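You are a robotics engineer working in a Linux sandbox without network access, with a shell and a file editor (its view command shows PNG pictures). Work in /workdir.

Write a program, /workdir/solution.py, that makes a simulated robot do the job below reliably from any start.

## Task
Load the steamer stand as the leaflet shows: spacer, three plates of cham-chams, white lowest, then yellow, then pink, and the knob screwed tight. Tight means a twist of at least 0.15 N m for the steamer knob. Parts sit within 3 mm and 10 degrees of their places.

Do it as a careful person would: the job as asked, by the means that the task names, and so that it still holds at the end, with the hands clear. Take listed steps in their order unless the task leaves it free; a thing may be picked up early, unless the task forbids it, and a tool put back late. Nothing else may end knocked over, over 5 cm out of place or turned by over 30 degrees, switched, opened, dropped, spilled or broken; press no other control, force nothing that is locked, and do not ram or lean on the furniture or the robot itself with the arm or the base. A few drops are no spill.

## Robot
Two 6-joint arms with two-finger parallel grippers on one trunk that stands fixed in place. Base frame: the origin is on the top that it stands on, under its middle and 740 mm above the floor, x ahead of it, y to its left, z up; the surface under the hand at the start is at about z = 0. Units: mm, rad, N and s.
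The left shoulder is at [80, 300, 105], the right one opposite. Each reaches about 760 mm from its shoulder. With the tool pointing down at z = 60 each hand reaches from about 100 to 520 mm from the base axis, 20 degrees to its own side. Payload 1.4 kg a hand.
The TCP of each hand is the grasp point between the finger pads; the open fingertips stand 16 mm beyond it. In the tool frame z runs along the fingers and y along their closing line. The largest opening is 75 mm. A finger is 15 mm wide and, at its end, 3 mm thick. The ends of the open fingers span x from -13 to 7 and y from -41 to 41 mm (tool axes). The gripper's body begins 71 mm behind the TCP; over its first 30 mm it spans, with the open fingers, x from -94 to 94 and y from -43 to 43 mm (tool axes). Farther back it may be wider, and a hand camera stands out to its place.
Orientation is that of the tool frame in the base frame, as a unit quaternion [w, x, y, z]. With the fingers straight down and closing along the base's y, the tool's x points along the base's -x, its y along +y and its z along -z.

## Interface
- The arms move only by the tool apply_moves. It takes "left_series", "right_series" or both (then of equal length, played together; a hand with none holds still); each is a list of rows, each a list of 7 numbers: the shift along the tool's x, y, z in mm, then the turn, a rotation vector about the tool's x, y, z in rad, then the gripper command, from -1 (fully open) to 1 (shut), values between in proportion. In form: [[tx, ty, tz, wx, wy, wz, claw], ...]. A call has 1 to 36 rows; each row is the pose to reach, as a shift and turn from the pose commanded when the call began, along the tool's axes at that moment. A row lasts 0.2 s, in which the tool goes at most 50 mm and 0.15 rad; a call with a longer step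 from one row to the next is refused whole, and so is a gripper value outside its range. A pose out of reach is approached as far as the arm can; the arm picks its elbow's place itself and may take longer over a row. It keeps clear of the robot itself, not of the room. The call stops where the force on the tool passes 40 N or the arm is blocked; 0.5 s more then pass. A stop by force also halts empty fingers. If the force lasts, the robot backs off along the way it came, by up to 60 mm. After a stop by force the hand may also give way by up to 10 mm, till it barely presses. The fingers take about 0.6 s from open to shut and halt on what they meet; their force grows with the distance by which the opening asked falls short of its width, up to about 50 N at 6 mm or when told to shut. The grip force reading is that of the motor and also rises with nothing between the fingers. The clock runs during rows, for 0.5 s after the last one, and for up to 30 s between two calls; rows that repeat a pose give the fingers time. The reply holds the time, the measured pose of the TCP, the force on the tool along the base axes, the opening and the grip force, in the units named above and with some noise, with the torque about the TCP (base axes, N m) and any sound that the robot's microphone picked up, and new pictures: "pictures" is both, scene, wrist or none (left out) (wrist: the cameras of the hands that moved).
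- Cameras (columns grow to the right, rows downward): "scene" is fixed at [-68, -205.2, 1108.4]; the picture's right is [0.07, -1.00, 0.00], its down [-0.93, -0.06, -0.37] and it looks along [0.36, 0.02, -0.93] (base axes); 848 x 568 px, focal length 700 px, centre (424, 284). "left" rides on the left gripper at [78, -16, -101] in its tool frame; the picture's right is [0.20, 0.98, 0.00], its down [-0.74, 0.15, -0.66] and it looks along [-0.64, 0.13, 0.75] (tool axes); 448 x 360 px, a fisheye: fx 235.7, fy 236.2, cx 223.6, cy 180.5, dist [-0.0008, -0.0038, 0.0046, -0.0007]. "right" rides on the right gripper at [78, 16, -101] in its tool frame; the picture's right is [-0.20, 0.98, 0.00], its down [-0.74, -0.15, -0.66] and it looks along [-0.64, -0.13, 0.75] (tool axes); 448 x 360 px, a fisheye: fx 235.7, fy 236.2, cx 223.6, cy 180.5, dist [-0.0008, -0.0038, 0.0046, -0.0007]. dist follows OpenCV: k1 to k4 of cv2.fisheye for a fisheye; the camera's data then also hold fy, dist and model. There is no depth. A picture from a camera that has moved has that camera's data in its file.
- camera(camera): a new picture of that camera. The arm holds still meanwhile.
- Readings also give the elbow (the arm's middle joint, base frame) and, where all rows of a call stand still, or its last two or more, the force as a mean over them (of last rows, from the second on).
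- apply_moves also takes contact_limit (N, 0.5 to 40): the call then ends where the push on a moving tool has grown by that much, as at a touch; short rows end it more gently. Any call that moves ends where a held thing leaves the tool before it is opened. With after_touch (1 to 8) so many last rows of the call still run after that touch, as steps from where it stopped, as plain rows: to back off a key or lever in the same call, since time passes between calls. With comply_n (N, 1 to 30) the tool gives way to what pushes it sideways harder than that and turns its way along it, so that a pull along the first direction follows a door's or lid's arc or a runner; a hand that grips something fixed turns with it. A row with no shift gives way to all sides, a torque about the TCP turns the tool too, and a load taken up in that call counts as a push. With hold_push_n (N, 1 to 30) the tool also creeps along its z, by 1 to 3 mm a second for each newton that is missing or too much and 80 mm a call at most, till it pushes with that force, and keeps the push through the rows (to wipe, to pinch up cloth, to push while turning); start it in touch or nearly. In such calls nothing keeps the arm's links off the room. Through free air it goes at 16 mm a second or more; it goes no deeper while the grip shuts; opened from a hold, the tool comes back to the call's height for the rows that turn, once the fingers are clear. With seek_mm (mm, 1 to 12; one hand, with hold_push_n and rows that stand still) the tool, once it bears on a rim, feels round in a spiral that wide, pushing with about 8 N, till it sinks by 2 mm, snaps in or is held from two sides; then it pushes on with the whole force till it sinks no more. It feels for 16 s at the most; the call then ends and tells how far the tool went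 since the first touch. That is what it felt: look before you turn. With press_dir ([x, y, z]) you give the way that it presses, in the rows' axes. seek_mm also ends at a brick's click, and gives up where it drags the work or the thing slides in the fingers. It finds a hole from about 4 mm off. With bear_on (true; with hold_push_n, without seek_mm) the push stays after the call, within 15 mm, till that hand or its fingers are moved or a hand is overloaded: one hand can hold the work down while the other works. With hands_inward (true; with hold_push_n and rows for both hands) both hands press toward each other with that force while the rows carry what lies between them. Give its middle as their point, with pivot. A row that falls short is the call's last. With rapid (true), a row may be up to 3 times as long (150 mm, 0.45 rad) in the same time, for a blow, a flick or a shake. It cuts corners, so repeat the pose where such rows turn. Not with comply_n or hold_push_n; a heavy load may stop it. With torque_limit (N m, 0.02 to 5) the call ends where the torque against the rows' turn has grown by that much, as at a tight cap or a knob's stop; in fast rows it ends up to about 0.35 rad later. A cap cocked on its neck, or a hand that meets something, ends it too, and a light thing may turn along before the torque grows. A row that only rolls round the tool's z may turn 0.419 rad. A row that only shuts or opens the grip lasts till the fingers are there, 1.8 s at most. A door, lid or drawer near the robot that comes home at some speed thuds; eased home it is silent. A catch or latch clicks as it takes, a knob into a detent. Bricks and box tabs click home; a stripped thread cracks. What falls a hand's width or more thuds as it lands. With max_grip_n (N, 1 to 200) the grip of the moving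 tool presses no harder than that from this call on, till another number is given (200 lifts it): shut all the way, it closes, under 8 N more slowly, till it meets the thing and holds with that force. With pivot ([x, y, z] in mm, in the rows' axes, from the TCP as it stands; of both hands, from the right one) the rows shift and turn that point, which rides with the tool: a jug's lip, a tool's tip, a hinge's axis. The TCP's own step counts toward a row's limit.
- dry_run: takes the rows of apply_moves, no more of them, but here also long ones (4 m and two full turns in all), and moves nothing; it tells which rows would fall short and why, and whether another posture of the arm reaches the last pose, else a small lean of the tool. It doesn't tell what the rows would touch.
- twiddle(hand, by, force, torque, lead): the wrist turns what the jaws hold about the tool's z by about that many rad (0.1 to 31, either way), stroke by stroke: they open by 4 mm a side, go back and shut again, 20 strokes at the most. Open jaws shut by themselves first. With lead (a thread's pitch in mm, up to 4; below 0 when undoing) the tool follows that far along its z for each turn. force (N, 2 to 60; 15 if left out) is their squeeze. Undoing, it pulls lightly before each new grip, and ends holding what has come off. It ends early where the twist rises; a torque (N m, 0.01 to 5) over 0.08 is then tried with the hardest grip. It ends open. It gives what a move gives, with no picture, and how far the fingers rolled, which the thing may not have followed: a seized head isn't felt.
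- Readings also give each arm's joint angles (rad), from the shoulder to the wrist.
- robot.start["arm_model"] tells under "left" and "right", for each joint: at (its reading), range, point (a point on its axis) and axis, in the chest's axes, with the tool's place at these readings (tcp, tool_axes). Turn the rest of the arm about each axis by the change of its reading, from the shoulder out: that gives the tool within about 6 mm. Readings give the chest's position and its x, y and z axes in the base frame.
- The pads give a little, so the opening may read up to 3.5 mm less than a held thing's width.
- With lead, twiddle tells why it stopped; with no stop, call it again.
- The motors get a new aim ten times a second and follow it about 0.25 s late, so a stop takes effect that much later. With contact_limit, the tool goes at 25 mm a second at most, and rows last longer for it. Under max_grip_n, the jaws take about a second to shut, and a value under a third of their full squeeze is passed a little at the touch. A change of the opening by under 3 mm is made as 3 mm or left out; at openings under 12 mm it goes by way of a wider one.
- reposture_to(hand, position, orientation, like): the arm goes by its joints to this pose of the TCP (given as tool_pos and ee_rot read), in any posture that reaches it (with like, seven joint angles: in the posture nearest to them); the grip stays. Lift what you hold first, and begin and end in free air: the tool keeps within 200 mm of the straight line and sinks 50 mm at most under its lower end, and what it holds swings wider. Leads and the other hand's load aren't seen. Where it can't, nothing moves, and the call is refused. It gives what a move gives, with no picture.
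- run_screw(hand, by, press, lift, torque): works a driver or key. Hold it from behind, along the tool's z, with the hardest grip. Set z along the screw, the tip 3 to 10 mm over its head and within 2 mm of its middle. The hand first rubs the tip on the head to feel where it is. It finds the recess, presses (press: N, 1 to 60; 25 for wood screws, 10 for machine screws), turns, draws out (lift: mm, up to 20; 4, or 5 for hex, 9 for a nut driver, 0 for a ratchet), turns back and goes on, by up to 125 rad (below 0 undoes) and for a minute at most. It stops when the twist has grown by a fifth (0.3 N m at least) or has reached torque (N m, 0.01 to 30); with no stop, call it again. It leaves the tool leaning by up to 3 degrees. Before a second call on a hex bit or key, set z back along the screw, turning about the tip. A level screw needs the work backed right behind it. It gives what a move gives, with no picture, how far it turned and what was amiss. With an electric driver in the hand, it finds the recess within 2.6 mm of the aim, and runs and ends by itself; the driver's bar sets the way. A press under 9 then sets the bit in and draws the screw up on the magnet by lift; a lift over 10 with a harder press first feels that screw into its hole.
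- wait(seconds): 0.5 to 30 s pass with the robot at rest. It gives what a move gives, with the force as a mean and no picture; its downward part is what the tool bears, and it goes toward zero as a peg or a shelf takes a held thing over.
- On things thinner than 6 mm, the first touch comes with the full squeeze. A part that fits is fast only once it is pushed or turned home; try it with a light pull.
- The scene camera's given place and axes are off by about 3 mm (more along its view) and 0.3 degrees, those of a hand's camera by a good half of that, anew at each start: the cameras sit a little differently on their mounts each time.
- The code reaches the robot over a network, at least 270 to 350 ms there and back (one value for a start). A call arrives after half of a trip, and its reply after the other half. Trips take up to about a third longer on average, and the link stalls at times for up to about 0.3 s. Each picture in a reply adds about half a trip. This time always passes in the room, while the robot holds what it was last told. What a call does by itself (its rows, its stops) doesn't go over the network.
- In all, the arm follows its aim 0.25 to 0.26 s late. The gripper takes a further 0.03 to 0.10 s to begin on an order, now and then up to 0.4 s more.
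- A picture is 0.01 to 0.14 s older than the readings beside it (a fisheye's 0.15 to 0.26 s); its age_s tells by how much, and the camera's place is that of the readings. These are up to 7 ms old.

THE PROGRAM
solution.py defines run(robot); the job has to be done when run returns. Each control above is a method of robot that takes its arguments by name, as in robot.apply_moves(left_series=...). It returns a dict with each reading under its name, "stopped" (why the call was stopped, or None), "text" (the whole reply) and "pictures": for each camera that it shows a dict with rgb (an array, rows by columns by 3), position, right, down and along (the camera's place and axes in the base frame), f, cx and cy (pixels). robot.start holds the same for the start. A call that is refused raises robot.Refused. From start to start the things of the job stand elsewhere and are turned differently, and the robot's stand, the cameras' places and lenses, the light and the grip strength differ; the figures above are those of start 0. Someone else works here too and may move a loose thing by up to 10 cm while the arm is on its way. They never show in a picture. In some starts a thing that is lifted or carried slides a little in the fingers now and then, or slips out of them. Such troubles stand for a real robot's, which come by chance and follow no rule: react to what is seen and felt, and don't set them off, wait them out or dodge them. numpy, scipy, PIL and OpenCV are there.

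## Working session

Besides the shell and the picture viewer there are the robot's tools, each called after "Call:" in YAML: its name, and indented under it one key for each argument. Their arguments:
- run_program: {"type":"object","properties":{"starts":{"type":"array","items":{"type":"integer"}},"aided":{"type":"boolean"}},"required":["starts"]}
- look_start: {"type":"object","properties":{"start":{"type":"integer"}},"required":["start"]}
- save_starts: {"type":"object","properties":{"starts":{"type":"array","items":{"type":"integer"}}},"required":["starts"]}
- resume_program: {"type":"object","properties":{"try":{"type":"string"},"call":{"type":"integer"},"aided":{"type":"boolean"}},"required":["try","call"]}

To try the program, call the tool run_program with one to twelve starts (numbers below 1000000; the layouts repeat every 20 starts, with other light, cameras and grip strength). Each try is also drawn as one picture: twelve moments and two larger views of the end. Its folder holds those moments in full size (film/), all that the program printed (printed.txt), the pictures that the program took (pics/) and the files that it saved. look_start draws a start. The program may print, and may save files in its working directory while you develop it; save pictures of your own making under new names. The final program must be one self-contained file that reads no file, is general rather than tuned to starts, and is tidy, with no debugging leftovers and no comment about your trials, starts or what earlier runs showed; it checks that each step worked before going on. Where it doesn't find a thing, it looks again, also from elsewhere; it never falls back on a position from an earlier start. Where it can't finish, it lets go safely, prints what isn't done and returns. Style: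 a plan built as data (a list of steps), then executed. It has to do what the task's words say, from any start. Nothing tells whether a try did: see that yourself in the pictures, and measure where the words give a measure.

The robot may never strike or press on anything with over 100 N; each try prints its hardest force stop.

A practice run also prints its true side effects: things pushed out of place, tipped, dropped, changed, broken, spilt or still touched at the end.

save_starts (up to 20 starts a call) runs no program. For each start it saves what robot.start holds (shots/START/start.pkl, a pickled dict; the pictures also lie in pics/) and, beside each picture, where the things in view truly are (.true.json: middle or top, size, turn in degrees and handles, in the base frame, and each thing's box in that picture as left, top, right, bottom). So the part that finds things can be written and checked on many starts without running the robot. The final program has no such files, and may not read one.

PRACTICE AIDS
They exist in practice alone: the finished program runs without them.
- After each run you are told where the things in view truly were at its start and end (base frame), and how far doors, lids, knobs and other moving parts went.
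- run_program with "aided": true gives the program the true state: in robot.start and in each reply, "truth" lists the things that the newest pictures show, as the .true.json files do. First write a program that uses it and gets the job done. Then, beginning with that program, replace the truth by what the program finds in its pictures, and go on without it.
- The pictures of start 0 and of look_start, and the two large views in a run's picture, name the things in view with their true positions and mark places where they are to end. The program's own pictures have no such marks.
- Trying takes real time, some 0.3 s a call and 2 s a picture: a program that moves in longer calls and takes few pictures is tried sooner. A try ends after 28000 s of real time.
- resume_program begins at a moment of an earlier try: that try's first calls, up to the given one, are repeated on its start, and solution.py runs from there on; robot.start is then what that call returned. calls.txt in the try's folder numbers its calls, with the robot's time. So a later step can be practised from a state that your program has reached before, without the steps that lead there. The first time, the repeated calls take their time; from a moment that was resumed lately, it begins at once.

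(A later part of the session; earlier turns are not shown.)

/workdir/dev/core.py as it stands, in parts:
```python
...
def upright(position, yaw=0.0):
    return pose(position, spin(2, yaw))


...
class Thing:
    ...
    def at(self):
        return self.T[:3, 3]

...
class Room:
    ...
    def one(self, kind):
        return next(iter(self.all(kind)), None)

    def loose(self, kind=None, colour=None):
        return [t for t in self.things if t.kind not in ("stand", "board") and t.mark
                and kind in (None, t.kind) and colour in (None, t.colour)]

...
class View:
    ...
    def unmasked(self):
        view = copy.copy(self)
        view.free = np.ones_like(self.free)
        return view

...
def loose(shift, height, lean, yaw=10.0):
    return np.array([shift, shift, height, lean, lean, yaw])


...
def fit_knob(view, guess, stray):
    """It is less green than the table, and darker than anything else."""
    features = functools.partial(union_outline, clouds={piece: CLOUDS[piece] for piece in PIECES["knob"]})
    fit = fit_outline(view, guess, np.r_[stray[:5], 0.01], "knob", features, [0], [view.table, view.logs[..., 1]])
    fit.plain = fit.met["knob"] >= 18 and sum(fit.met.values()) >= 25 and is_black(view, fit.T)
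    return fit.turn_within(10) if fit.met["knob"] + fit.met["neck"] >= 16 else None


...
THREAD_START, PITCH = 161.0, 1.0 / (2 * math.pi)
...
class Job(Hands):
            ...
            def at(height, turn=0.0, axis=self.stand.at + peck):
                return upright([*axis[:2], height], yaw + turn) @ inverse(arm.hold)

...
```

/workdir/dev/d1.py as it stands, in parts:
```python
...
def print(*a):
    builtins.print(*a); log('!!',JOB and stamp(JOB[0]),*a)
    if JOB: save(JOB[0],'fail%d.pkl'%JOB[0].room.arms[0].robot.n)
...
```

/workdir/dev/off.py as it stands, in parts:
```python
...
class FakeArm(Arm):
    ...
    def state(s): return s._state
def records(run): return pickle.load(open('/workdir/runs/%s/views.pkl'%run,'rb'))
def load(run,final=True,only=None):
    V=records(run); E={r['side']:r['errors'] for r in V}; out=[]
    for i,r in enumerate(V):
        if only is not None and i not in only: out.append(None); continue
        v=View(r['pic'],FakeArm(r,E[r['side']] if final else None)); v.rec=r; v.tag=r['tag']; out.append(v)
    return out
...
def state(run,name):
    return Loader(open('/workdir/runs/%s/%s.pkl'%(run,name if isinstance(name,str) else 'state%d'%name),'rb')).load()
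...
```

```bash
cd /workdir/dev; cat src/i_job.py src/z_run.py
```

```text
# ---------------------------------------------------------------- handling things

SQUEEZE = {"sweet": 4.4, "spacer": 30, "plate": 200, "knob": 30}
PECKS = np.vstack([np.zeros(3), circle(1.8, 0, 6)[0], circle(3.6, 0, 10)[0]])
FLAT_WIDTH = 23.35
THREAD_START, PITCH = 161.0, 1.0 / (2 * math.pi)
TIGHTENING_TURN, OVERRUN, SETTLING_ROWS = rad(47), rad(25), 54
TOWING_PUSH, RUNNING_PUSH, TIGHTENING_PUSH = 2.0, 3.0, 14.0


class Hands(Scout):
    """Picks things up and sets them down."""

    def __init__(self, room, eyes):
        super().__init__(room, eyes)
        self.planner = Planner(room, self)

    @property
    def stand(self):
        return self.room.one("stand")

    def sight_stack(self, arm):
        """Measure the stand, or the plate on top of it, with this arm's camera."""
        target = self.room.top or self.stand
        stack = [thing for thing in self.room.things if thing.stacked] + [self.stand]
        for count in (2, 3):
            views = self.tour(arm, target.at + 20 * UP, count, stack, (190, 230, 280))
            if sum(target in view.seen for view in views) >= count - 1:
                return
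        self.eyes.find_stack(views + self.tour(arm, target.at, 3, stack, (300, 350, 400)))
        raise Setback(f"the {target} is not where it was")

    def glide(self, arm, T, step=8.0):
        if not arm.slide(T, step):
            raise arm.held_up()

    def come_down(self, arm, T):
        self.glide(arm, backed_off(T, 8))
        arm.slide(T, 3, backed_off(T, 8))
        return arm.settle(T, 0.5, 6)

    def take(self, move):
        """Look at the thing once more from just above, grip it and lift it."""
        arm, thing = move.arm, move.thing
        planned, roll, colour = thing.T, thing.roll, thing.colour
        self.use(arm)
        above = backed_off(planned @ move.grasp, RISE)
        arm.width = max(looking_width(arm, above), move.opening)
        if thing not in self.look_from(arm, above).seen:
            self.find_again(arm, thing)
            arm.travel(above)
        turn = wrap(yaw_of(thing.T) - yaw_of(planned), math.pi if thing.kind == "sweet" else QUARTER)
        turn *= thing.kind in ("sweet", "plate")
        if (gap(thing.at, planned[:3, 3]) > 6 or abs(turn) > rad(15) or thing.colour != colour
                or (thing.roll != roll and thing.roll_is_sure)):
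            raise Setback(f"the {thing} lies otherwise than thought")
        T = upright(thing.at, yaw_of(planned) + turn) @ move.grasp
        if arm.clearance(arm.reach(T), move.opening, [thing])[0] < -3:
            raise Setback(f"something is in the way of the {thing}")
        self.planner.misses.append(T)
        arm.grip(move.opening)
        if norm(self.come_down(arm, T)) > 4:
            raise Setback(f"the hand cannot get down to the {thing}")
        opening = arm.grip(0, SQUEEZE[thing.part], 8)
        if not GRASPS[thing.kind].width - 7 < opening < move.width + 4:
            self.let_go(arm, move.opening)
            raise Setback(f"the grip on the {thing} failed")
        if thing.kind == "sweet" and move.width == 2 * SWEET_HALVES[1] and not move.relay and opening < FLAT_WIDTH:
            thing.votes[0] = thing.votes.max() - 50
            self.let_go(arm, move.opening)
            raise Setback(f"the {thing} lies on its side")
        arm.held, arm.hold = thing, inverse(arm.T) @ thing.T
        arm.hold[1, 3] = 0.0
        thing.mark, thing.seats = None, []
        self.glide(arm, backed_off(T, RISE))
        self.planner.misses.pop()

    def find_again(self, arm, thing):
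        """Make sure of a thing that the last picture should have shown."""
        for view in self.tour(arm, thing.at, 3, [thing], until=lambda view: thing in view.seen or thing not in self.room.things):
            if thing in view.seen:
                return
        self.eyes.forget(thing)
        raise Setback(f"the {thing} is not where it was")

    @staticmethod
    def check_grip(arm):
        if arm.opening < GRASPS[arm.held.kind].width - 8:
            raise Setback(f"the {arm.held} is no longer in the hand")

    def inspect(self, arm):
        """Measure how the held thing sits in the fingers."""
        view, thing = self.eyes.look(arm), arm.held
        self.check_grip(arm)
        clear = view if thing.kind == "plate" else view.unmasked().without([self.stand], thing.at)
        if fit := fit_held(clear, thing.kind, view.tool @ arm.hold):
            change = difference(inverse(view.tool) @ fit.T, arm.hold)
            trust = np.interp(norm(change[:3]), (3, 5.5), (0.35, 1)) if thing.kind == "sweet" else 1
            arm.hold = nudged(arm.hold, trust * change)
        return view

    def let_go(self, arm, opening):
        arm.grip(opening, 200, 3)
        arm.held = None
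        arm.slide(backed_off(arm.T, 20), 6)

    def bring(self, move, goal):
        """Carry the held thing to just above its goal, and look at both."""
        move.arm.travel(backed_off(goal @ move.grasp, RISE + 2))
        return self.inspect(move.arm)

    def set_down(self, move, goal, level):
        """Lower the held thing to its goal with the fingertips above the level, and let go of it."""
        arm, thing = move.arm, move.thing
        T = goal @ inverse(arm.hold)
        if thing.kind == "sweet":
            got = goal @ move.grasp @ arm.hold
            T = upright(goal[:3, 3], wrap(yaw_of(goal) - yaw_of(got), math.pi)) @ shifted(goal @ move.grasp, -got[:3, 3])
            T = shifted(T, max(15 * abs(got[2, 0]), 6 * thing.askew) * UP)
        T = landing(T, move.width, level)
        self.come_down(arm, T)
        self.check_grip(arm)
        self.let_go(arm, move.width + LETTING_GO)
        return T

    def put_aside(self, move):
        arm, thing, spot = move.arm, move.thing, move.goal[:3, 3]
        lies_flat = FLAT_WIDTH < arm.opening < 30
        self.bring(move, move.goal)
        if self.planner.elbow_room(thing, spot) < 14 and not thing.fallen:
            raise Setback(f"the spot for the {thing} has been taken")
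        T = self.set_down(move, move.goal, BOARD_TOP * (self.room.off_board(spot) < 0))
        thing.votes = 25.0 * (ROLLS == 0) * lies_flat
        self.room.put(thing, upright(spot, yaw_of(move.goal)))
        thing.stops.append(thing.T)
        if thing.fallen:
            self.eyes.forget(thing)
        self.look_back(arm, T)

    def look_back(self, arm, T):
        """Rise from where a thing was set down, and look at it."""
        arm.width = looking_width(arm, backed_off(T, RISE))
        self.glide(arm, backed_off(T, RISE))
        return self.eyes.look(arm)

    def tow(self, thing, arm, T, shift, opening=0):
        """Draw a thing over the table with a fingertip: a plate by one of its pockets, a low thing from behind."""
        planned, is_plate = thing.T, thing.kind == "plate"
        self.use(arm)
        arm.grip(LOOKING if is_plate else opening, SQUEEZE["sweet"], 5)
        if thing not in self.look_from(arm, backed_off(T, RISE)).seen and is_plate:
            self.find_again(arm, thing)
            arm.travel(backed_off(T, RISE))
        if (thing not in self.room.things or gap(thing.at, planned[:3, 3]) > 6
                or abs(wrap(yaw_of(thing.T) - yaw_of(planned), QUARTER)) > rad(8)):
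            raise Setback(f"the {thing} lies otherwise than thought")
        arm.grip(opening, rows=5)
        T = shifted(T, thing.at - planned[:3, 3])
        T = shifted(T, -self.come_down(arm, T))
        arm.slide(shifted(T, shift), 5, T, push=TOWING_PUSH * is_plate)
        thing.T = shifted(planned, shift)
        self.eyes.forget(thing)
        self.glide(arm, backed_off(shifted(T, shift), RISE))
        arm.grip(looking_width(arm, arm.T), 200)
        self.eyes.look(arm)

    def rake(self, thing):
        """Sweep a low thing into the open, if there is a way."""
        if raking := (thing.kind == "sweet" or thing.fallen) and not thing.plate and self.planner.rake(thing):
            self.tow(thing, *raking)
        return bool(raking)

    def carry_stand(self, arm, T, shift):
        """Take the stand by its stud, bear its weight and set it down a little way off."""
        stand, before = self.stand, self.stand.T
        weight = 9.81 * sum(MASS.get(thing.kind, SMALL_MASS) for thing in self.room.things if thing.stacked or thing is stand)
        self.sight_stack(arm)
        if gap(stand.at, before[:3, 3]) > 6:
            raise Setback("the stand is not where it was")
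        T, arm.width = shifted(T, stand.at - before[:3, 3]), PEEPING
        arm.travel(backed_off(T, RISE))
        self.come_down(arm, T)
        if arm.grip(0, 200, 6) > 3:
            raised, along = np.r_[eased(10), np.ones(20), 1 - eased(10)], np.r_[np.zeros(12), eased(16), np.ones(12)]
            arm.send(arm.reach(shifted(T, np.outer(along, shift) + np.outer(raised, 8 * UP))), -weight * raised)
            self.room.move_stand(shifted(stand.T, (arm.T - T)[:3, 3] * (1, 1, 0)))
        self.let_go(arm, PEEPING)
        self.sight_stack(arm)

    def bring_stand_into_reach(self):
        for way in sorted((FOOT[arm.side] - self.stand.at for arm in self.arms), key=lambda way: abs(norm(way) - 380)):
            if moving := self.planner.stand_aside(way * np.sign(norm(way) - 330)):
                return self.carry_stand(*moving)
        raise Setback("neither hand can reach the place on the stand")

    def shift(self, thing):
        """Move a thing to an open spot."""
        if not (move := self.planner.relay(thing)):
            raise Setback(f"no way to take hold of the {thing}")
        self.take(move)
        self.put_aside(move)

    def free_up(self, things):
        """Help things that cannot be taken: tow or rake them, or move the stand or a neighbour away. Else doubt them."""
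        for thing in things:
            if self.room.top and gap(thing.parts()[0], self.stand.at).min() < PLATE_RIM + 35 and not thing.plate:
                if moving := self.planner.stand_aside(self.stand.at - thing.at, thing):
                    return self.carry_stand(*moving)
            if thing.kind == "plate" and min(gap(thing.at, foot) for foot in FOOT.values()) > 550:
                if towing := self.planner.tow(thing):
                    return self.tow(thing, *towing)
            for other in sorted(self.room.loose(), key=lambda other: other.distance(thing.at[None])[0]):
                if other is not thing and other.distance(thing.at[None])[0] < 60 and (move := self.planner.relay(other)):
                    self.take(move)
                    return self.put_aside(move)
        if not any(self.rake(thing) for thing in things):
            self.eyes.forget(things[0])
            raise Setback(f"no way to take hold of the {things[0]}")

    def stand_up(self, thing):
        if move := self.planner.relay(thing):
            self.take(move)
            self.put_aside(move)
        else:
            self.free_up([thing])

    def choose(self, candidates, base, places, onward):
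        """A move that takes one of candidates() straight to one of the places on the base, and that place.
        Stops on the way are made first."""
        for _ in range(8):
            self.search()
            if fallen := [thing for thing in self.room.loose() if thing.fallen]:
                self.stand_up(fallen[0])
                continue
            things, goals = candidates(), base.T @ places
            costs = {arm: onward(arm, goals) for arm in self.arms}
            if not any(np.isfinite(cost).any() for cost in costs.values()):
                self.bring_stand_into_reach()
            elif not (move := self.planner.best(things, goals, costs)):
                self.free_up(things)
            elif (move.relay or move.cost > 2.5) and gap(move.thing.at, list(FOOT.values())).min() < 105 and self.rake(move.thing):
                continue
            elif move.thing.kind == "sweet" and not move.thing.askew and self.make_sure_of_roll(move.thing):
                continue
            elif move.relay:
                self.take(move)
                self.put_aside(move)
            else:
                return move, places[norm(goals - move.goal, axis=(1, 2)).argmin()]
        raise Setback("no move was found")

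    def get_clear(self):
        """Bring the hands into the clear and put down what they hold."""
        for arm in self.room.arms:
            thing = arm.held
            if thing and arm.grip(0, rows=3) < GRASPS[thing.kind].width - 8:
                thing.T, arm.held = arm.T, None
                self.eyes.forget(thing)
            if not arm.held:
                arm.grip(max(arm.opening, 34), 200)
            for _ in range(12):
                above = backed_off(arm.T, 15)
                if arm.travel_clearance(arm.q)[0] > 2 or arm.leeway(arm.reach(above)) < 0 or not arm.slide(above):
                    break
            if arm.held:
                self.put_aside(self.planner.rid(arm))

    def recover(self):
        """After a setback: empty the hands, find what is lost and take stray cham-chams off the plates."""
        self.get_clear()
        for thing in self.room.loose():
            if thing.fallen:
                self.eyes.forget(thing)
        self.search()
        for thing in self.room.loose("sweet"):
            if thing.plate:
                self.shift(thing)


class Job(Hands):
    """The steps of the leaflet. Each goes on from where an earlier attempt left off."""

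    def survey(self):
        for arm in self.room.arms:
            if arm.T[2, 3] < 200:
                arm.slide(pose([*arm.T[:2, 3], 215], hand_axes(0, rad(30))), 15)
            arm.take_stock()
        self.calibrate()
        self.find_small_things()
        self.eyes.anywhere = True

    def make_room(self):
        """Move away what the plates on the stand would cover or cut off."""
        for thing in self.room.loose():
            if thing.kind != "plate" and thing in self.room.things and self.planner.cut_off(thing):
                self.shift(thing)

    def bring_to_rod(self, kind):
        """Take a part and enter the stud in its bore. Returns the arm, and the tool's pose for a height and turn."""
        planner = self.planner

        def candidates():
            return [thing for thing in self.room.loose(kind) if planner.shaded(thing)] or self.room.loose(kind)

        move, _ = self.choose(candidates, self.stand, upright(ON_THE_ROD * UP, QUARTER * np.arange(4)),
                              lambda arm, goals: planner.onto_rod(arm, goals, kind))
        arm = move.arm
        if kind == "plate":
            self.sight_stack(arm)
        self.take(move)
        self.inspect(arm)
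        if norm((move.grasp @ arm.hold)[:3, 3]) > 8:
            raise Setback(f"the {kind} has slid in the fingers")
        if kind != "plate":
            self.sight_stack(arm)
        yaw = yaw_of(move.goal) + wrap(yaw_of(self.stand.T) - yaw_of(move.goal), QUARTER)
        arm.travel(upright([*self.stand.at[:2], OVER_THE_ROD], yaw) @ move.grasp)
        self.inspect(arm)
        if kind != "plate":
            yaw = yaw_of(arm.T @ arm.hold)
        for peck in PECKS:
            def at(height, turn=0.0, axis=self.stand.at + peck):
                return upright([*axis[:2], height], yaw + turn) @ inverse(arm.hold)

            self.glide(arm, at(STUD_TOP + 3), 4)
            arm.settle(at(STUD_TOP + 3), 0.5, 6)
            arm.slide(at(STUD_TOP - 11), 2, at(STUD_TOP + 3))
            if self.height(arm) < STUD_TOP - 3:
                return arm, at
        raise Setback(f"the {kind} does not go on the rod")

    @staticmethod
    def height(arm):
        return (arm.T @ arm.hold)[2, 3]

    def thread(self, kind, count):
        """Slide a spacer or plate down the square rod, turning it until its bore fits."""
        room = self.room
        while len(room.stacked(kind)) < count:
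            arm, at = self.bring_to_rod(kind)
            thing, last = arm.held, at(STUD_TOP - 11)
            low, high = swing(arm, at(ROD_TOP), rad(52), arm.opening, [thing])
            sweep = [np.arange(0, end, np.copysign(0.14, end))[1:] for end in sorted((low, high), key=abs) if end]
            for turn in [0, *(rad([6, -6, 12, -12]) if kind == "plate" else []), *np.concatenate([[], *sweep])]:
                arm.slide(at(ROD_TOP - 12, turn), 3, last)
                last = at(ROD_TOP - 12, turn)
                if self.height(arm) < ROD_TOP - 4:
                    break
            else:
                raise Setback(f"the {kind} does not slide down the rod")
            heights = np.arange(ROD_TOP - 12, room.next_seat, -2.0)
            free = arm.clearance(arm.reach(np.array([at(z, turn) for z in heights])), arm.opening + LETTING_GO,
                                 room.stacked("plate"))
            lowest = heights[max(np.argmax(np.r_[free < 1, True]) - 1, 0)]
            arm.slide(at(lowest, turn), 6, last)
            if self.height(arm) > lowest + 6:
                raise Setback(f"the {kind} sticks on the rod")
            self.room.move_stand(upright(self.stand.at, yaw_of(arm.T @ arm.hold)))
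            room.stack(thing, pose(room.next_seat * UP))
            self.let_go(arm, arm.opening + LETTING_GO + 4)
            self.glide(arm, at(OVER_THE_ROD - 20, turn))
            arm.width = LOOKING
            self.sight_stack(arm)

    def sits_well(self, thing):
        """Whether a cham-cham has been seen to lie true in a pocket of the top plate."""
        off = inverse(self.room.top.seat @ POCKETS) @ thing.seat
        return thing.seats and ((norm(off[:, :2, 3], axis=1) < 2.15) & (np.abs(wrap(yaw_of(off), math.pi)) < rad(7))).any()

    def check_seat(self, thing):
        """Look at a laid cham-cham from several sides if need be, and take it out again if it lies amiss."""
        enough, seat = len(thing.seats) + 3, thing.seat

        def decided(view=None):
            return self.sits_well(thing) or len(thing.seats) >= enough

        for arm in sorted(self.arms, key=lambda arm: arm.parked):
            if not decided():
                self.tour(arm, thing.at, 3, [thing], (190, 230), until=decided)
        if len(thing.seats) >= 3 and not self.sits_well(thing):
            self.room.put(thing, thing.T, self.room.top)
            if self.planner.relay(thing):
                raise Setback(f"a {thing} does not sit in its pocket")
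            print(f"A {thing} seems to lie a little off its place and cannot be taken out again.")
            self.room.stack(thing, seat)

    def fill(self, colour):
        """Lay the four cham-chams of a colour in the top plate's pockets."""
        room, top = self.room, self.room.top
        while len(laid := room.stacked("sweet", colour)) < len(POCKETS):
            empty = np.array([P for P in POCKETS if all(gap((top.T @ P)[:3, 3], other.at) > 20 for other in laid)])
            pockets = np.concatenate([empty, empty @ upright((0, 0, 0), math.pi)])
            move, pocket = self.choose(lambda: room.loose("sweet", colour), top, pockets, self.planner.into_pockets)
            self.take(move)
            if top not in (view := self.bring(move, top.T @ pocket)).seen:
                self.sight_stack(move.arm)
                view = self.bring(move, top.T @ pocket)
            goal = (view.place(top) if top in view.seen else top.T) @ pocket
            T = self.set_down(move, goal, goal[2, 3] - pocket[2, 3] + PLATE_TOP)
            room.stack(move.thing, top.seat @ pocket)
            self.look_back(move.arm, T)
        for thing in laid:
            self.check_seat(thing)

    def start_knob(self):
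        """Set the knob on the stud."""
        if not self.room.stacked("knob"):
            arm, at = self.bring_to_rod("knob")
            self.room.stack(arm.held, pose(THREAD_START * UP))
            self.let_go(arm, KNOB_OPENING)
            self.glide(arm, at(OVER_THE_ROD + 10))

    def watch_knob(self, arm):
        """Look at the knob and the top plate. Returns that plate's turn, and whether the knob still stands high."""
        view, knob = self.eyes.look(arm), self.room.one("knob")
        fit = fit_knob(view.unmasked(), upright([*knob.at[:2], THREAD_START - 3]), loose(0.7, 3, 0.01))
        if fit and fit.at[2] > knob.seat[2, 3] + 2:
            self.room.stack(knob, pose(fit.at[2] * UP))
        return pink_yaw(view, self.room.top.at), bool(fit) and fit.at[2] > self.room.next_seat + 2.5

    def screw(self):
        """Turn the knob down stroke by stroke. It is tight once the stand, pressed to the table, turns along.
        Plates rattle while they are being clamped, the more so when out of line. So they get time to settle,
        and the strokes are measured out so that a single brisk one clamps them."""
        room, knob = self.room, self.room.one("knob")
        arm, grasp, low, high = self.planner.strokes(knob)
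        self.sight_stack(arm)

        def at(turn):
            return upright(knob.at, turn) @ grasp

        def turn_now():
            return wrap(yaw_of(arm.T) - yaw_of(grasp))

        def twist(end, push=0.0):
            start = turn_now()
            turns = np.r_[[start] * 3, start + (end - start) * eased(2 + int(abs(end - start) / 0.09)), [end] * 3]
            ramp = np.minimum(np.arange(1, len(turns) + 1), np.arange(len(turns))[::-1]) / 3
            arm.send(arm.reach(at(turns)), push * np.minimum(ramp, 1))

        def tighten(end):
            turns = np.r_[[turn_now()] * 2, np.arange(turn_now(), end, -0.125), [end] * 5]
            ramp = np.interp(np.arange(len(turns)), (-1, 2, len(turns) - 5, len(turns) - 3), (0, 1, 1, 0))
            arm.send(arm.reach(at(turns)), TIGHTENING_PUSH * ramp, release=KNOB_OPENING)

        arm.width = KNOB_OPENING
        arm.travel(backed_off(at(high), RISE))
        self.come_down(arm, at(high))
        yaw, full = self.watch_knob(arm)[0], high - low
        for _ in range(60):
            left = max((knob.seat[2, 3] - room.next_seat) / PITCH + TIGHTENING_TURN, 0) + OVERRUN
            stroke = min(left, full) if left < full + rad(8) else np.clip(left - full, rad(15), full)
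            pressed = left - stroke < rad(75)
            if arm.grip(0, 50, 4 if pressed else SETTLING_ROWS) < 26:
                raise Setback("the knob is not on the stud")
            start = turn_now()
            if pressed:
                tighten(high - stroke)
            else:
                twist(high - stroke, RUNNING_PUSH)
            room.stack(knob, shifted(knob.seat, PITCH * (turn_now() - start) * UP))
            arm.grip(KNOB_OPENING, 200, 3)
            twist(high)
            before, (yaw, stands_high) = yaw, self.watch_knob(arm)
            if abs(wrap(yaw - before, QUARTER)) > rad(8):
                if stands_high:
                    raise Stuck("the knob jams on the stud")
                if pressed:
                    room.move_stand(self.stand.T @ upright((0, 0, 0), wrap(yaw - yaw_of(room.top.T), QUARTER)))
                    return self.glide(arm, backed_off(arm.T, RISE))
                room.stack(knob, pose((room.next_seat - PITCH * rad(25)) * UP))
            arm.settle(at(high), 0.8, 2)
        raise Stuck("the knob does not get tight")

    def clear_hands(self):
        for arm in self.room.arms:
            arm.width = 0 if arm.held else WIDEST
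            arm.park()


# ---------------------------------------------------------------- the plan

Step = namedtuple("Step", "what action arguments")
ATTEMPTS = 25

PLAN = [Step("find the parts", Job.survey, ()),
        Step("put the spacer on the stand", Job.thread, ("spacer", 1)),
        Step("clear the space round the stand", Job.make_room, ())]
for level, colour in enumerate(COLOURS, 1):
    PLAN += [Step(f"put plate {level} on the stand", Job.thread, ("plate", level)),
             Step(f"lay the {colour} cham-chams in it", Job.fill, (colour,))]
PLAN += [Step("set the knob on the stud", Job.start_knob, ()),
         Step("screw the knob tight", Job.screw, ()),
         Step("take the hands away", Job.clear_hands, ())]


def perform(job, step, setbacks):
    for attempt in range(ATTEMPTS):
        try:
            if attempt:
                job.recover()
            return step.action(job, *step.arguments)
        except setbacks as setback:
            print(f"{step.what}: {setback}")
    raise Stuck("too many setbacks")


def run(robot):
    room = Room()
    room.arms = [Arm(robot, side, room) for side in FOOT]
    job, setbacks = Job(room, Eyes(room)), (Setback, robot.Refused, np.linalg.LinAlgError)
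    for done, step in enumerate(PLAN):
        try:
            perform(job, step, setbacks)
        except Stuck as stuck:
            for action in (job.get_clear, job.clear_hands):
                with contextlib.suppress(Stuck, *setbacks):
                    action()
            print(f"Giving up ({stuck}). Not done:", "; ".join(step.what for step in PLAN[done:]))
            return
    print("Done.")
```

```bash
cd /workdir/dev; cat src/e_parts.py | sed -n 150,284p; cat dbg.py; cat d1.py; cat sumr.sh
```

```text
    for (name, cloud), count in zip(clouds.items(), (40, 24)):
        X, normal, found, _ = silhouette(view, T, cloud, count, view.tints, width, 0.03)
        keep = outermost(view, T, X, clouds, name)
        features[name] = X[keep], normal[keep], found[keep], 1
    return features


def outermost(view, T, X, clouds, name):
    """Which of the points on one cloud's outline lie outside those of the others."""
    uv, others = view.project(carry(T, X))[:, None], [outline(view, T, clouds[other], 30) for other in clouds if other != name]
    return np.all([((uv - ring) * outward).sum(2).max(1) > 1 for _, ring, outward in others] + [np.ones(len(X))], 0)


def fit_knob(view, guess, stray):
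    """It is less green than the table, and darker than anything else."""
    features = functools.partial(union_outline, clouds={piece: CLOUDS[piece] for piece in PIECES["knob"]})
    fit = fit_outline(view, guess, np.r_[stray[:5], 0.01], "knob", features, [0], [view.table, view.logs[..., 1]])
    fit.plain = fit.met["knob"] >= 18 and sum(fit.met.values()) >= 25 and is_black(view, fit.T)
    return fit.turn_within(10) if fit.met["knob"] + fit.met["neck"] >= 16 else None


def is_black(view, T):
    inner = np.quantile(view.pick(view.logs[..., 1], scaled_outline(view, T, "knob", 0.8)), 0.25)
    return inner < tone(view, view.logs[..., 1], T, "knob", 2.2) - 0.5 and tone(view, view.warm, T, "knob", 0.7) < -0.4


def is_steel(view, T):
    """Whether a spacer there is not brown, and has highlights."""
    inner = view.pick(view.logs[..., 1], np.vstack([scaled_outline(view, T, "spacer", share) for share in (0.3, 0.6)]))
    return tone(view, view.warm, T, "spacer", 0.5) < -0.3 and np.ptp(np.quantile(inner, (0.05, 0.95))) > 0.28


def fit_lie(view, guess, stray, kind):
    """A spacer or knob that lies in a certain way, by its outline alone. `share` tells how much of that was met."""
    part, lean = LIES[kind]
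    clouds = {piece: carry(leaning(part, lean), CLOUDS[piece]) for piece in PIECES[part]}
    has_turn, images = lean not in (0, math.pi), [view.table, view.logs[..., 1] * (1 if part == "knob" else -1)]
    stray = np.r_[stray[:5], stray[5] if has_turn else 0.01]
    turns = np.arange(0, len(clouds) * math.pi, rad(22.5)) if stray[5] > 0.5 else [0]
    starts = [guess] + [seek_outline(view, guess, clouds[part], 1.5 * stray[0], [turn], image) for turn in turns for image in images]
    fit = max((Fit(T, functools.partial(union_outline, clouds=clouds), view, (3, 2, 1.5), guess, stray) for T in starts),
              key=lambda fit: fit.score)
    fit.share = fit.score / sum(outermost(view, fit.T, outline(view, fit.T, clouds[name], count)[0], clouds, name).sum()
                                for name, count in zip(clouds, (40, 24)))
    suits = (is_black if part == "knob" else is_steel)(view, fit.T @ leaning(part, lean))
    return (fit if has_turn else fit.turn_within(10)) if suits and fit.share > 0.35 else None


def seek_outline(view, T, cloud, doubt, turns, image):
    """T shifted by up to `doubt` and turned so that `image` rises outward all round the thing."""
    shifts, tries = sideways(view, T, doubt, norm(view.at - T[:3, 3]) / 130), []
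    for turn in turns:
        turned_T = pose(T[:3, 3], spin(2, turn) @ T[:3, :3])
        X, _, normal = outline(view, turned_T, cloud, 28)
        uv = view.project(carry(turned_T, X) + shifts[:, None])
        step = view.pick(image, uv + 2 * normal) - view.pick(image, uv - 2 * normal)
        score = (np.tanh(step / 0.4) * view.shows(uv)).sum(1)
        tries.append((score.max(), shifted(turned_T, shifts[score.argmax()])))
    return max(tries, key=lambda scored: scored[0])[1]


def fit_outline(view, guess, stray, kind, features, turns, images):
    starts = [guess] + [seek_outline(view, guess, CLOUDS[kind], 1.5 * stray[:3].max(), turns, image) for image in images]
    return max((Fit(T, features, view, (3, 2, 1.5), guess, stray) for T in starts), key=lambda fit: fit.score)


def sweet_features(view, T, width):
    return {"outline": silhouette(view, T, CLOUDS["sweet"], 48, view.soft, width, 4)}


def fit_sweet(view, guess, stray):
    """It is redder than the table and the board, and of a warmer hue than the steel."""
    turns = rad(np.arange(-90, 90, 15) if stray[5] > 0.5 else (-12, 0, 12) if stray[5] > 0.25 else [0])
    fit = fit_outline(view, guess, stray, "sweet", sweet_features, turns, [-view.logs[..., 0], -view.warm])
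    fit.share = fit.met["outline"] / max(view.shows(outline(view, fit.T, CLOUDS["sweet"], 48)[1]).sum(), 25)
    red, warm = tone(view, np.dstack([view.logs[..., 0], view.warm]), fit.T, "sweet", 0.6)
    around, table = tone(view, np.dstack([view.logs[..., 0], view.table]), fit.T, "sweet", 1.6)
    fit.plain = fit.met["outline"] >= 35 and red > around + table - 0.35 and (warm > -0.85 or red > 5.5)
    return fit if fit.share >= 0.55 else None


def fit_on_plate(view, guess, stray, plate):
    """Unlike an empty pocket, a cham-cham is smooth, and warmer than the steel round it."""
    fit = fit_sweet(view, guess, stray)
    if not fit or fit.met["outline"] < 24:
        return None
    inner = cv2.fillConvexPoly(0 * view.free, scaled_outline(view, fit.T, "sweet", 0.62).round().astype("int32"), 1) & view.free > 0
    steel = view.pick(view.warm, view.project(carry(plate, circle(PLATE_RIM - 10, PLATE_TOP, 24)[0])))
    smooth = inner.any() and np.quantile(view.specks[inner], 0.99) < 0.055
    return fit if smooth and np.median(view.warm[inner]) > np.quantile(steel, 0.2) + 0.3 else None


def pink_yaw(view, middle):
    """The turn of a plate that is full of pink cham-chams, which hide its steam holes."""
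    spines = fourfold(grid(POCKET_OUT + np.arange(-16, 17, 4), (-8, -4, 0, 4, 8), [POCKETS[0, 2, 3]]))
    uv = view.project(carry(upright(middle, QUARTER_TURNS), spines))
    pink = (np.clip(view.pick(view.logs, uv) @ (1, -1, 0), 0.03, 0.25) * view.shows(uv)).sum(1) / (view.shows(uv).sum(1) + 1)
    return np.angle(pink @ np.exp(4j * QUARTER_TURNS)) / 4


def scaled_outline(view, T, kind, share):
    uv = outline(view, T, CLOUDS[kind], 24)[1]
    return uv.mean(0) + share * (uv - uv.mean(0))


def tone(view, image, T, kind, share):
    """The image's usual value on a ring inside or outside a thing's outline."""
    return np.median(view.pick(image, scaled_outline(view, T, kind, share)), axis=0)


def hue_of(view, T):
    """How yellow and how pink a cham-cham looks."""
    return tone(view, view.logs @ [[0, 1], [1, -2], [-1, 1]], T, "sweet", 0.6)


def colour_of(hues):
    yellow, pink = np.median(hues, axis=0)
    return "yellow" if yellow > 0.14 else "pink" if pink > 0.09 else "white"


LIE_FITS = {kind: functools.partial(fit_lie, kind=kind) for kind in LIES} | {"spacer": fit_spacer}
FITS = LIE_FITS | {"plate": fit_plate, "stand": fit_stand, "knob": fit_knob, "sweet": fit_sweet}
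IN_HAND = {"sweet": loose(2, 2, 0.15, 0.2), "spacer": loose(1, 2, 0.04), "plate": loose(4, 4, 0.1), "knob": loose(1, 2, 0.04)}


def fit_held(view, kind, T):
    """A thing that was gripped at T. A tall one may have slid a good way down the fingers."""
    if kind not in IN_HAND:
        return None
    best = FITS[kind](view, T, IN_HAND[kind])
    for slid in (6, 12, 18) * (kind != "sweet"):
        fit = FITS[kind](view, shifted(T, -slid * UP), np.maximum(IN_HAND[kind], loose(3, 3, 0.1, 0)))
        if fit and (fit.plain or kind == "spacer" and fit.score > 40) and not (best and best.score > 0.85 * fit.score):
            best = fit
    return best
import pickle,time
np.set_printoptions(suppress=True,precision=2,linewidth=200)
VIEWS=[]; TAG=['']
def keep(v,tag,**kw):
    a=v.arm; VIEWS.append(dict(tag=tag,pic=v.lens,side=a.side,state=v.state,opening=a.opening,errors=a.errors.copy(),told_eye=a.told_eye,truth=a.reply.get('truth'),first=a.first_motors,time=a.reply['time'],
        held=a.held and (a.held.kind,a.held.colour,a.hold),things=[(t.kind,t.colour,t.T.copy(),t.seat) for t in a.room.things],**kw)); return v
_look=Arm.look
def _keeping(self):
    import sys; f=sys._getframe(1); names=[]
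    while f and len(names)<2:
        if f.f_code.co_name not in ('look','look_from','tour','sweep','<lambda>','<listcomp>'): names.append(f.f_code.co_name)
        f=f.f_back
    return keep(_look(self),TAG[0] or '/'.join(names))
Arm.look=_keeping
def dump(): pickle.dump(VIEWS,open('views.pkl','wb'))
def extra(r): return [x for x in r['text'].split('\n') if not x.startswith(('left_','right_','chest','time','left joints','right joints','truth','pictures'))]
def say(a,tag,T=None):
    r=a.reply; print('%-10s'%tag,'t%.0f'%r['time'],'at',a.T[:3,3],'' if T is None else difference(a.T,T)*[1,1,1,57,57,57],'F',r.get(a.side+'_mean force',r[a.side+'_wrist_force']),'Tz',r[a.side+'_ft_torque'][2],'op',a.opening,r[a.side+'_gripper_force'],*extra(r))
KIND={'steamer stand':('stand',84),'spacer sleeve':('spacer',12),'steamer plate':('plate',20),'steamer knob':('knob',16)}
def from_truth(t):
    k,h=KIND.get(t['name'],('sweet',0)); return Thing(k,upright(np.array(t['centre'])-h*UP,rad(t['yaw'])),t['name'].split()[0] if k=='sweet' else None)
def truth(a,name,near=None):
    return [(t['centre'],t['yaw'],t.get('tilt')) for t in a.reply.get('truth',[]) if name in t['name'] and (near is None or gap(t['centre'],near)<70)]
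class Saver(pickle.Pickler):
    def persistent_id(s,o): return o.__name__ if isinstance(o,type) and globals().get(o.__name__) is o and o.__module__==Room.__module__ else None
class Loader(pickle.Unpickler):
    def persistent_load(s,n): return globals()[n]
import sys,functools,builtins,io,traceback
RESUME=None; STOP=None; ONCE=[1]
LOG=open('log.txt','w')
def log(*a): builtins.print(*a,file=LOG,flush=True)
JOB=[]
def print(*a):
    builtins.print(*a); log('!!',JOB and stamp(JOB[0]),*a)
    if JOB: save(JOB[0],'fail%d.pkl'%JOB[0].room.arms[0].robot.n)
class Counting:
    def __init__(s,r,n=0): s.r=r; s.n=n; s.start=r.start; s.Refused=r.Refused; s.time=0
    def __getattr__(s,k):
        f=getattr(s.r,k)
        def g(**kw):
            s.n+=1; r=f(**kw); s.time=r.get('time',0)
            if r.get('stopped') or any(w in r['text'] for w in('sound','heard','out of reach')): log('   [%d]'%s.n,*[x[:260] for x in extra(r)])
            return r
        return g
def near_truth(a,thing,p=None):
    p=thing.at if p is None else p; c=[t for t in a.reply.get('truth',[]) if (t['name'] in KIND or 'cham' in t['name']) and from_truth(t).kind==thing.kind and from_truth(t).colour==thing.colour]
    if not c: return ''
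    t=min(c,key=lambda t:norm(from_truth(t).at-p)); return 'TRUE %s y%d t%d'%(from_truth(t).at,t['yaw'],t.get('tilt',0))
def describe(m):
    T=m.goal@m.grasp; P=m.thing.T@m.grasp; f=lambda T:'h%.0f t%.0f b%.0f'%(np.degrees(wrap(math.atan2(-T[0,1],T[1,1])-bearing(m.arm,T[:3,3]))),np.degrees(math.asin(-T[2,0])),np.degrees(math.asin(T[2,1])))
    return '%s %s%s at %s %s %s -> %s %s w%d cost %.1f%s'%(m.arm.side,m.thing,' askew'*bool(m.thing.askew),m.thing.at.round(),(m.thing.votes-m.thing.votes.max()).round() if m.thing.kind=='sweet' else '',f(P),m.goal[:3,3].round(),f(T),m.width,m.cost,' RELAY'*m.relay)
def hook(cls,name,before=None,after=None):
    f=getattr(cls,name)
    @functools.wraps(f)
    def g(s,*a,**k):
        x=before and before(s,*a); r=f(s,*a,**k); after and after(s,x,r,*a); return r
    setattr(cls,name,g)
def stamp(s): r=s.room.arms[0].robot; return '[%d v%d t%d]'%(r.n,len(VIEWS),r.time)
hook(Hands,'take',lambda s,m:log(stamp(s),'take',describe(m)),lambda s,x,r,m:log('   opening',m.arm.opening,m.arm.reply[m.arm.side+'_gripper_force']))
hook(Hands,'inspect',lambda s,a:a.hold.copy(),lambda s,h,r,a:log('   v%d in hand'%(len(VIEWS)-1),(difference(a.hold,h)*[1,1,1,57,57,57]).round(1),a.opening,'est',(a.T@a.hold)[:3,3].round(),near_truth(a,a.held)))
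hook(Hands,'come_down',None,lambda s,x,r,a,T:log('   down',r.round(1)))
hook(Hands,'put_aside',None,lambda s,x,r,m:log('   v%d put'%(len(VIEWS)-1),m.thing.at.round(1),m.thing.votes.round(),near_truth(m.arm,m.thing)))
hook(Hands,'carry_stand',lambda s,a,T,d:log(stamp(s),'carry stand',a.side,s.stand.at.round(),d.round()))
hook(Hands,'sight_stack',None,lambda s,x,r,a:log(stamp(s),'stack',s.stand.at.round(1),'y%.0f'%np.degrees(yaw_of(s.stand.T)),near_truth(a,s.room.top or s.stand)))
_h=Job.height
def _height(a): z=_h(a); log('   height %.1f yaw %.0f'%(z,np.degrees(yaw_of(a.T@a.hold)))); return z
Job.height=staticmethod(_height)
hook(Scout,'confirm',lambda s,t:log(stamp(s),'confirm',t,t.at.round()),lambda s,x,r,t:r or log('   refuted'))
hook(Hands,'tow',lambda s,p,a,T,d,o=0:log(stamp(s),'tow',p.at.round(),d.round(),o))
def _watch(s,x,r,a):
    k=s.room.one('knob'); left=np.degrees((k.seat[2,3]-s.room.next_seat)/PITCH+TIGHTENING_TURN)
    if left<400 or r[1]!=(k.seat[2,3]>157.5) and abs(k.seat[2,3]-157.5)>1.5: log('   v%d left %.0f pink %.0f'%(len(VIEWS)-1,left,np.degrees(r[0])),r[1],near_truth(a,s.room.top))
hook(Job,'watch_knob',None,_watch)
hook(Planner,'strokes',None,lambda s,x,r,k:log('   strokes',r[0].side,'tilt %.0f'%np.degrees(math.asin(-r[1][2,0])),np.degrees(r[2:]).round()))
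def save(job,name):
    R=job.room.arms[0].robot; keep_=[(a,a.reply,getattr(a,'cut_short',None)) for a in job.room.arms]; views=getattr(job,'views',[]); job.views=[]
    for a in job.room.arms: a.robot=None; a.reply={k:v for k,v in a.reply.items() if k!='pictures'}; a.cut_short=None
    try:
        with open(name,'wb') as f: Saver(f).dump(job)
    finally:
        job.views=views
        for a,r,c in keep_: a.robot,a.reply,a.cut_short=R,r,c
def pocket_truth(job,every):
    T=VIEWS[-1]['truth'] or []; P=[t for t in T if 'plate' in t['name'] and gap(t['centre'],job.stand.at)<30]
    for p in sorted(P,key=lambda t:-t['centre'][2])[:3 if every else 1]:
        F=inverse(from_truth(p).T); out=[]
        for t in T:
            if 'cham' in t['name'] and gap(t['centre'],p['centre'])<90 and abs(t['centre'][2]-p['centre'][2])<20:
                X=F@from_truth(t).T; k=gap(POCKETS[:,:3,3],X[:3,3]).argmin(); D=inverse(POCKETS[k])@X; bad='BAD'*bool(norm(D[:2,3])>2.7 or abs(wrap(t.get('tilt',0),180))>8)
                if every: out.append('%s%d:%d,%d%s'%(t['name'][0],k,*D[:2,3].round(),bad))
                else: log('   pocket',k,D[:3,3].round(1),'y%.0f t%d'%(np.degrees(wrap(yaw_of(D),math.pi)),t.get('tilt',0)),bad)
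        if every: log('   final',*out)
def run(robot):
    robot=Counting(robot); first=0
    if RESUME:
        folder,first,robot.n=RESUME[:3]; job=Loader(open('/workdir/runs/%s/%s.pkl'%(folder,'fail%d'%robot.n if RESUME[3:] else 'state%d'%first),'rb')).load()
        for a in job.room.arms: a.robot=robot
        for t in job.room.things: t.plain_sights=getattr(t,"plain_sights",2)
        job.room.found_at=getattr(job.room,'found_at',[t.at for t in job.room.things])
    else:
        room=Room(); room.arms=[Arm(robot,side,room) for side in FOOT]; job=Job(room,Eyes(room))
    JOB.append(job)
    for a in job.room.arms: a.barred=getattr(a,'barred',[])
    job.eyes.gone=getattr(job.eyes,"gone",[]); job.planner.misses=getattr(job.planner,"misses",[])
    try:
        if RESUME and RESUME[3:]: PLAN[first]=PLAN[first]._replace(action=(lambda f:lambda job,*a:(ONCE and ONCE.pop() and job.recover(),f(job,*a)))(PLAN[first].action))
        for k,step in list(enumerate(PLAN))[first:STOP]:
            log('==',k,stamp(job),step.what); save(job,'state%d.pkl'%k); perform(job,step,(Setback,robot.Refused))
            if 'lay' in step.what or 'screw' in step.what: pocket_truth(job,'screw' in step.what)
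        log('== end',stamp(job),'cpu',round(time.process_time()),'MB',__import__('resource').getrusage(0).ru_maxrss>>10); save(job,'state%d.pkl'%(k+1))
    except Stuck as e: print('STUCK',e)
    except Exception: print(traceback.format_exc()[-900:])
    finally: dump()
#!/bin/bash
for d in /workdir/runs/$1_*; do echo "## $(basename $d) $(grep -c RELAY $d/log.txt) relays; $(tail -1 $d/log.txt | cut -c1-60)"; grep "^!!\|BAD\|heard\|stopped\|out of reach\|refuted\|tow \|confirm" $d/log.txt | grep -v "torque grew" | cut -c1-${2:-170}; done
```

```bash
cd /workdir/dev; tail -22 ../runs/068_start29/log.txt | cut -c1-220; for s in 59 22 79 124 39; do echo "# $s"; grep " left " ../runs/068_start$s/log.txt | tail -4 | cut -c1-200; done; cat off.py | head -60; cat t132.py
```

```text
[716 v132 t1545] take left knob at [149. 285.   0.]  h32 t-12 b0 -> [208. 286.   0.] h-92 t-12 b0 w32 cost 7.7 RELAY
   down [-0.   0.2 -0.2]
   opening 31.1 30.0
   v133 in hand [-0.1  0.4  1.5  0.7 -0.1 -0.6] 31.1 est [208. 287.  45.] 
   down [ 0.2 -0.4  0.2]
   v134 put [207.  285.9  -0. ] [0. 0. 0. 0.] 
[736 v135 t1586] take left knob at [207. 286.  -0.]  h57 t35 b0 -> [354. 199. 150.] h-0 t35 b0 w32 cost 0.1
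   down [ 0.1 -0.1  0.3]
   opening 30.8 29.0
   v136 in hand [ 0.3  0.   0.3 -0.1 -0.8  0.3] 30.8 est [207. 286.  43.] 
[751 v139 t1623] stack [354.2 198.5   0.2] y-102 TRUE [354. 199. 115.] y168 t1
   v139 in hand [-0.6 -0.1  0.6 -0.1 -0.6  0.3] 30.8 est [354. 199. 187.] 
   height 160.9 yaw 168
== 10 [763 v140 t1643] screw the knob tight
   strokes left tilt 46 [-55.  55.]
[767 v142 t1649] stack [354.2 198.6   0.2] y-102 TRUE [354. 199. 115.] y168 t1
   down [0.1 0.2 0.6]
   v159 left 336 pink -4 False TRUE [354. 199. 115.] y174 t2
   v160 left 225 pink -4 False TRUE [354. 199. 115.] y174 t2
   v161 left 115 pink -4 False TRUE [354. 199. 115.] y174 t2
   v162 left 86 pink -5 False TRUE [354. 199. 115.] y174 t2
!! [916 v164 t2284] STUCK the knob jams on the stud
# 59
   v157 left 226 pink 6 False TRUE [390. 380. 115.] y-86 t2
   v158 left 116 pink 6 False TRUE [390. 380. 115.] y-86 t2
   v159 left 85 pink 6 False TRUE [389. 380. 115.] y-86 t2
   v160 left -24 pink -30 False TRUE [387. 385. 115.] y-119 t1
# 22
   v129 left 227 pink -3 False TRUE [344.  72. 115.] y-93 t2
   v130 left 116 pink -3 False TRUE [344.  72. 115.] y-93 t2
   v131 left 85 pink -4 False TRUE [344.  72. 115.] y-93 t2
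   v132 left -24 pink -40 False TRUE [348.  74. 115.] y-130 t1
# 79
   v144 left 223 pink 6 False TRUE [403. 323. 115.] y-84 t2
   v145 left 113 pink 7 False TRUE [403. 323. 115.] y-84 t2
   v146 left 85 pink 7 False TRUE [402. 323. 115.] y-84 t2
   v147 left -24 pink 43 False TRUE [407. 325. 115.] y-136 t1
# 124
   v141 left 225 pink 2 False TRUE [ 387. -104.  115.] y-180 t2
   v142 left 115 pink 2 False TRUE [ 387. -104.  115.] y-180 t2
   v143 left 85 pink 2 False TRUE [ 387. -104.  115.] y-180 t2
   v144 left -23 pink -39 False TRUE [ 385. -100.  115.] y142 t1
# 39
   v148 left 225 pink 3 False TRUE [392. 383. 115.] y-89 t2
   v149 left 115 pink 3 False TRUE [392. 383. 115.] y-89 t2
   v150 left 85 pink 3 False TRUE [392. 383. 115.] y-89 t2
   v151 left -24 pink -40 False TRUE [394. 385. 115.] y-129 t1
# offline helpers: rebuild views from a views.pkl
exec(open('/workdir/dev/core.py').read()); exec(open('/workdir/dev/dbg.py').read())
class FakeArm(Arm):
    def __init__(s,r,errors=None):
        s.side=r['side']; s.errors=(r['errors'] if errors is None else errors).copy(); s.told_eye=r['told_eye']; s.opening=r['opening']; s._state=r['state']; s.held=None; s.first_motors=r.get('first')
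    @property
    def state(s): return s._state
def records(run): return pickle.load(open('/workdir/runs/%s/views.pkl'%run,'rb'))
def load(run,final=True,only=None):
    V=records(run); E={r['side']:r['errors'] for r in V}; out=[]
    for i,r in enumerate(V):
        if only is not None and i not in only: out.append(None); continue
        v=View(r['pic'],FakeArm(r,E[r['side']] if final else None)); v.rec=r; v.tag=r['tag']; out.append(v)
    return out
def replay(run):
    V=records(run); room=Room(); A={}
    for r in V:
        if r['side'] not in A: A[r['side']]=FakeArm(r,USUAL)
    room.arms=list(A.values()); eyes=Eyes(room)
    def views():
        for r in V:
            a=A[r['side']]; a._state=r['state']; a.opening=r['opening']; v=View(r['pic'],a); v.rec=r; v.tag=r['tag']; yield v
    return room,eyes,views()
def all_truth(V):
    T={}
    for r in V:
        for t in r['truth'] or []: T[(t['name'],tuple(t['centre']))]=t
    return list(T.values())
def crop(v,uv,h=32,k=6,g=.8,marks=(),label=''):
    x,y=np.round(uv).astype(int); im=cv2.copyMakeBorder(v.lens['rgb'],h+200,h+200,h+200,h+200,0)[y+200:y+200+2*h,x+200:x+200+2*h]
    im=cv2.resize((255*(im/255.)**g).astype('uint8'),None,fx=k,fy=k,interpolation=cv2.INTER_CUBIC)[...,::-1].copy()
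    for P,c in marks:
        for p in P: cv2.circle(im,tuple(np.round((p-(x-h,y-h)+.5)*k*8).astype(int)),10,c,-1,cv2.LINE_AA,3)
    im=im[::-1,::-1].copy(); cv2.putText(im,label,(3,14),0,.45,(0,255,255),1); return im
def sheet(ims,cols,name='a'):
    ims=[cv2.resize(i,ims[0].shape[1::-1]) for i in ims]
    while len(ims)%cols: ims.append(0*ims[0])
    cv2.imwrite('/workdir/dev/v/%s.png'%name,np.vstack([np.hstack(ims[i:i+cols]) for i in range(0,len(ims),cols)]))
import sys
def compare(room,AT):
    out=[]
    for t in room.things:
        if t.kind=='board': out.append('board %s %.0f'%(t.at[:2].round(),np.degrees(yaw_of(t.T)))); continue
        m=[x for x in AT if (x['name'] in KIND or 'cham' in x['name']) and from_truth(x).kind==t.kind and from_truth(x).colour==t.colour and gap(x['centre'],t.at)<25]
        if not m: out.append('%s@%s?'%(t,t.at[:2].round())); continue
        x=from_truth(m[0]); d=t.at-x.at; tilt=m[0].get('tilt',0); dy=np.degrees(wrap(yaw_of(t.T)-yaw_of(x.T),math.pi if t.kind=='sweet' else QUARTER))*(t.kind not in('knob','stand'))
        if norm(d)>2.5 or abs(dy)>4 or t.kind=='sweet' and (tilt%180 or t.askew or t.roll or not t.roll_is_sure):
            out.append('%s d%s y%.0f'%(t,d.round(),dy)+(' tilt%d %s'%(tilt,'askew' if t.askew else (t.votes-t.votes.max()).round()) if t.kind=='sweet' else ''))
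    return out
def load_room(run):
    d=pickle.load(open('/workdir/runs/%s/room.pkl'%run,'rb')); room=Room(); room.heights,room.to_cards,room.left_wall=d['heights'],d['to_cards'],d['wall']
    for k,c,T,v in d['things']:
        t=Thing(k,T,c); t.votes=v; room.things.append(t)
    for t in room.things:
        if t.kind!='board': room.put(t,t.T)
    return room,d
def state(run,name):
    return Loader(open('/workdir/runs/%s/%s.pkl'%(run,name if isinstance(name,str) else 'state%d'%name),'rb')).load()
def hb(arm,T): return 'h%.0f t%.0f b%.0f'%(np.degrees(wrap(math.atan2(-T[0,1],T[1,1])-bearing(arm,T[:3,3]))),np.degrees(math.asin(-T[2,0])),np.degrees(math.asin(T[2,1])))
def upgrade(job):
exec(open('off.py').read())
def pockets(T):
    P=[t for t in T if 'plate' in t['name'] and t['centre'][2]>40]; out=[]
    for p in sorted(P,key=lambda t:-t['centre'][2]):
        F=inverse(from_truth(p).T); o=['z%d y%d t%d'%(p['centre'][2],p['yaw'],p.get('tilt',0))]
        for t in T:
            if 'cham' in t['name'] and gap(t['centre'],p['centre'])<90 and abs(t['centre'][2]-p['centre'][2])<20:
                X=F@from_truth(t).T; k=gap(POCKETS[:,:3,3],X[:3,3]).argmin(); D=inverse(POCKETS[k])@X; o.append('%s%d:%d,%d'%(t['name'][0],k,*D[:2,3].round()))
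        out.append(' '.join(o))
    return ' | '.join(out)
run=sys.argv[1]; R=records(run)
for i in eval(sys.argv[2]): print(i,R[i]['tag'][:14],round(R[i]['time']),pockets(R[i]['truth']),[(t['centre'],t['yaw']) for t in R[i]['truth'] if 'steamer knob' in t['name'] or 'stand' in t['name']])
```

```bash
cd /workdir/dev; cat > t140.py <<'E'
exec(open('off.py').read())
ims=[]
for run in sys.argv[1:]:
    R=records(run); idx=[i for i,r in enumerate(R) if 'watch' in r['tag']]
    V=load(run,False,only=idx[-6:])
    job=state(run,10); knob=job.room.one('knob')
    out=[]
    for i in idx[-6:]:
        v=V[i]; fit=fit_knob(v.unmasked(), upright([*knob.at[:2], THREAD_START - 3]), loose(0.7, 3, 0.01))
        tr=[t['centre'] for t in R[i]['truth'] or [] if 'steamer knob' in t['name']]
        out.append('%s/%s'%(fit and (fit.at-[*knob.at[:2],0]).round(1),tr and (np.array(tr[0])-[*knob.at[:2],16]).round()))
    print(run,*out[-3:])
E
python3 t140.py 068_start29 068_start59 068_start22 068_start79 068_start124 068_start39
```

```text
068_start29 [  0.1  -0.2 154.4]/[] [  0.3  -0.3 154.3]/[] [ -1.4   1.9 154.8]/[]
068_start59 [  0.6  -0.1 154.3]/[] [  0.5  -0.2 153.9]/[] None/[]
068_start22 [  0.2  -0.3 154.4]/[] [  0.3  -0.1 155. ]/[] [  1.2  -0.  155.8]/[]
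068_start79 [  0.7   0.2 155.4]/[] [  0.9   0.  155.6]/[] [  3.   -1.5 154. ]/[]
068_start124 [  0.7  -0.1 155.3]/[] [  2.2  -0.8 153.5]/[] [ -1.7   0.9 155.3]/[]
068_start39 [  0.5   0.5 155.1]/[] [  0.5   0.4 155. ]/[] None/[]
```

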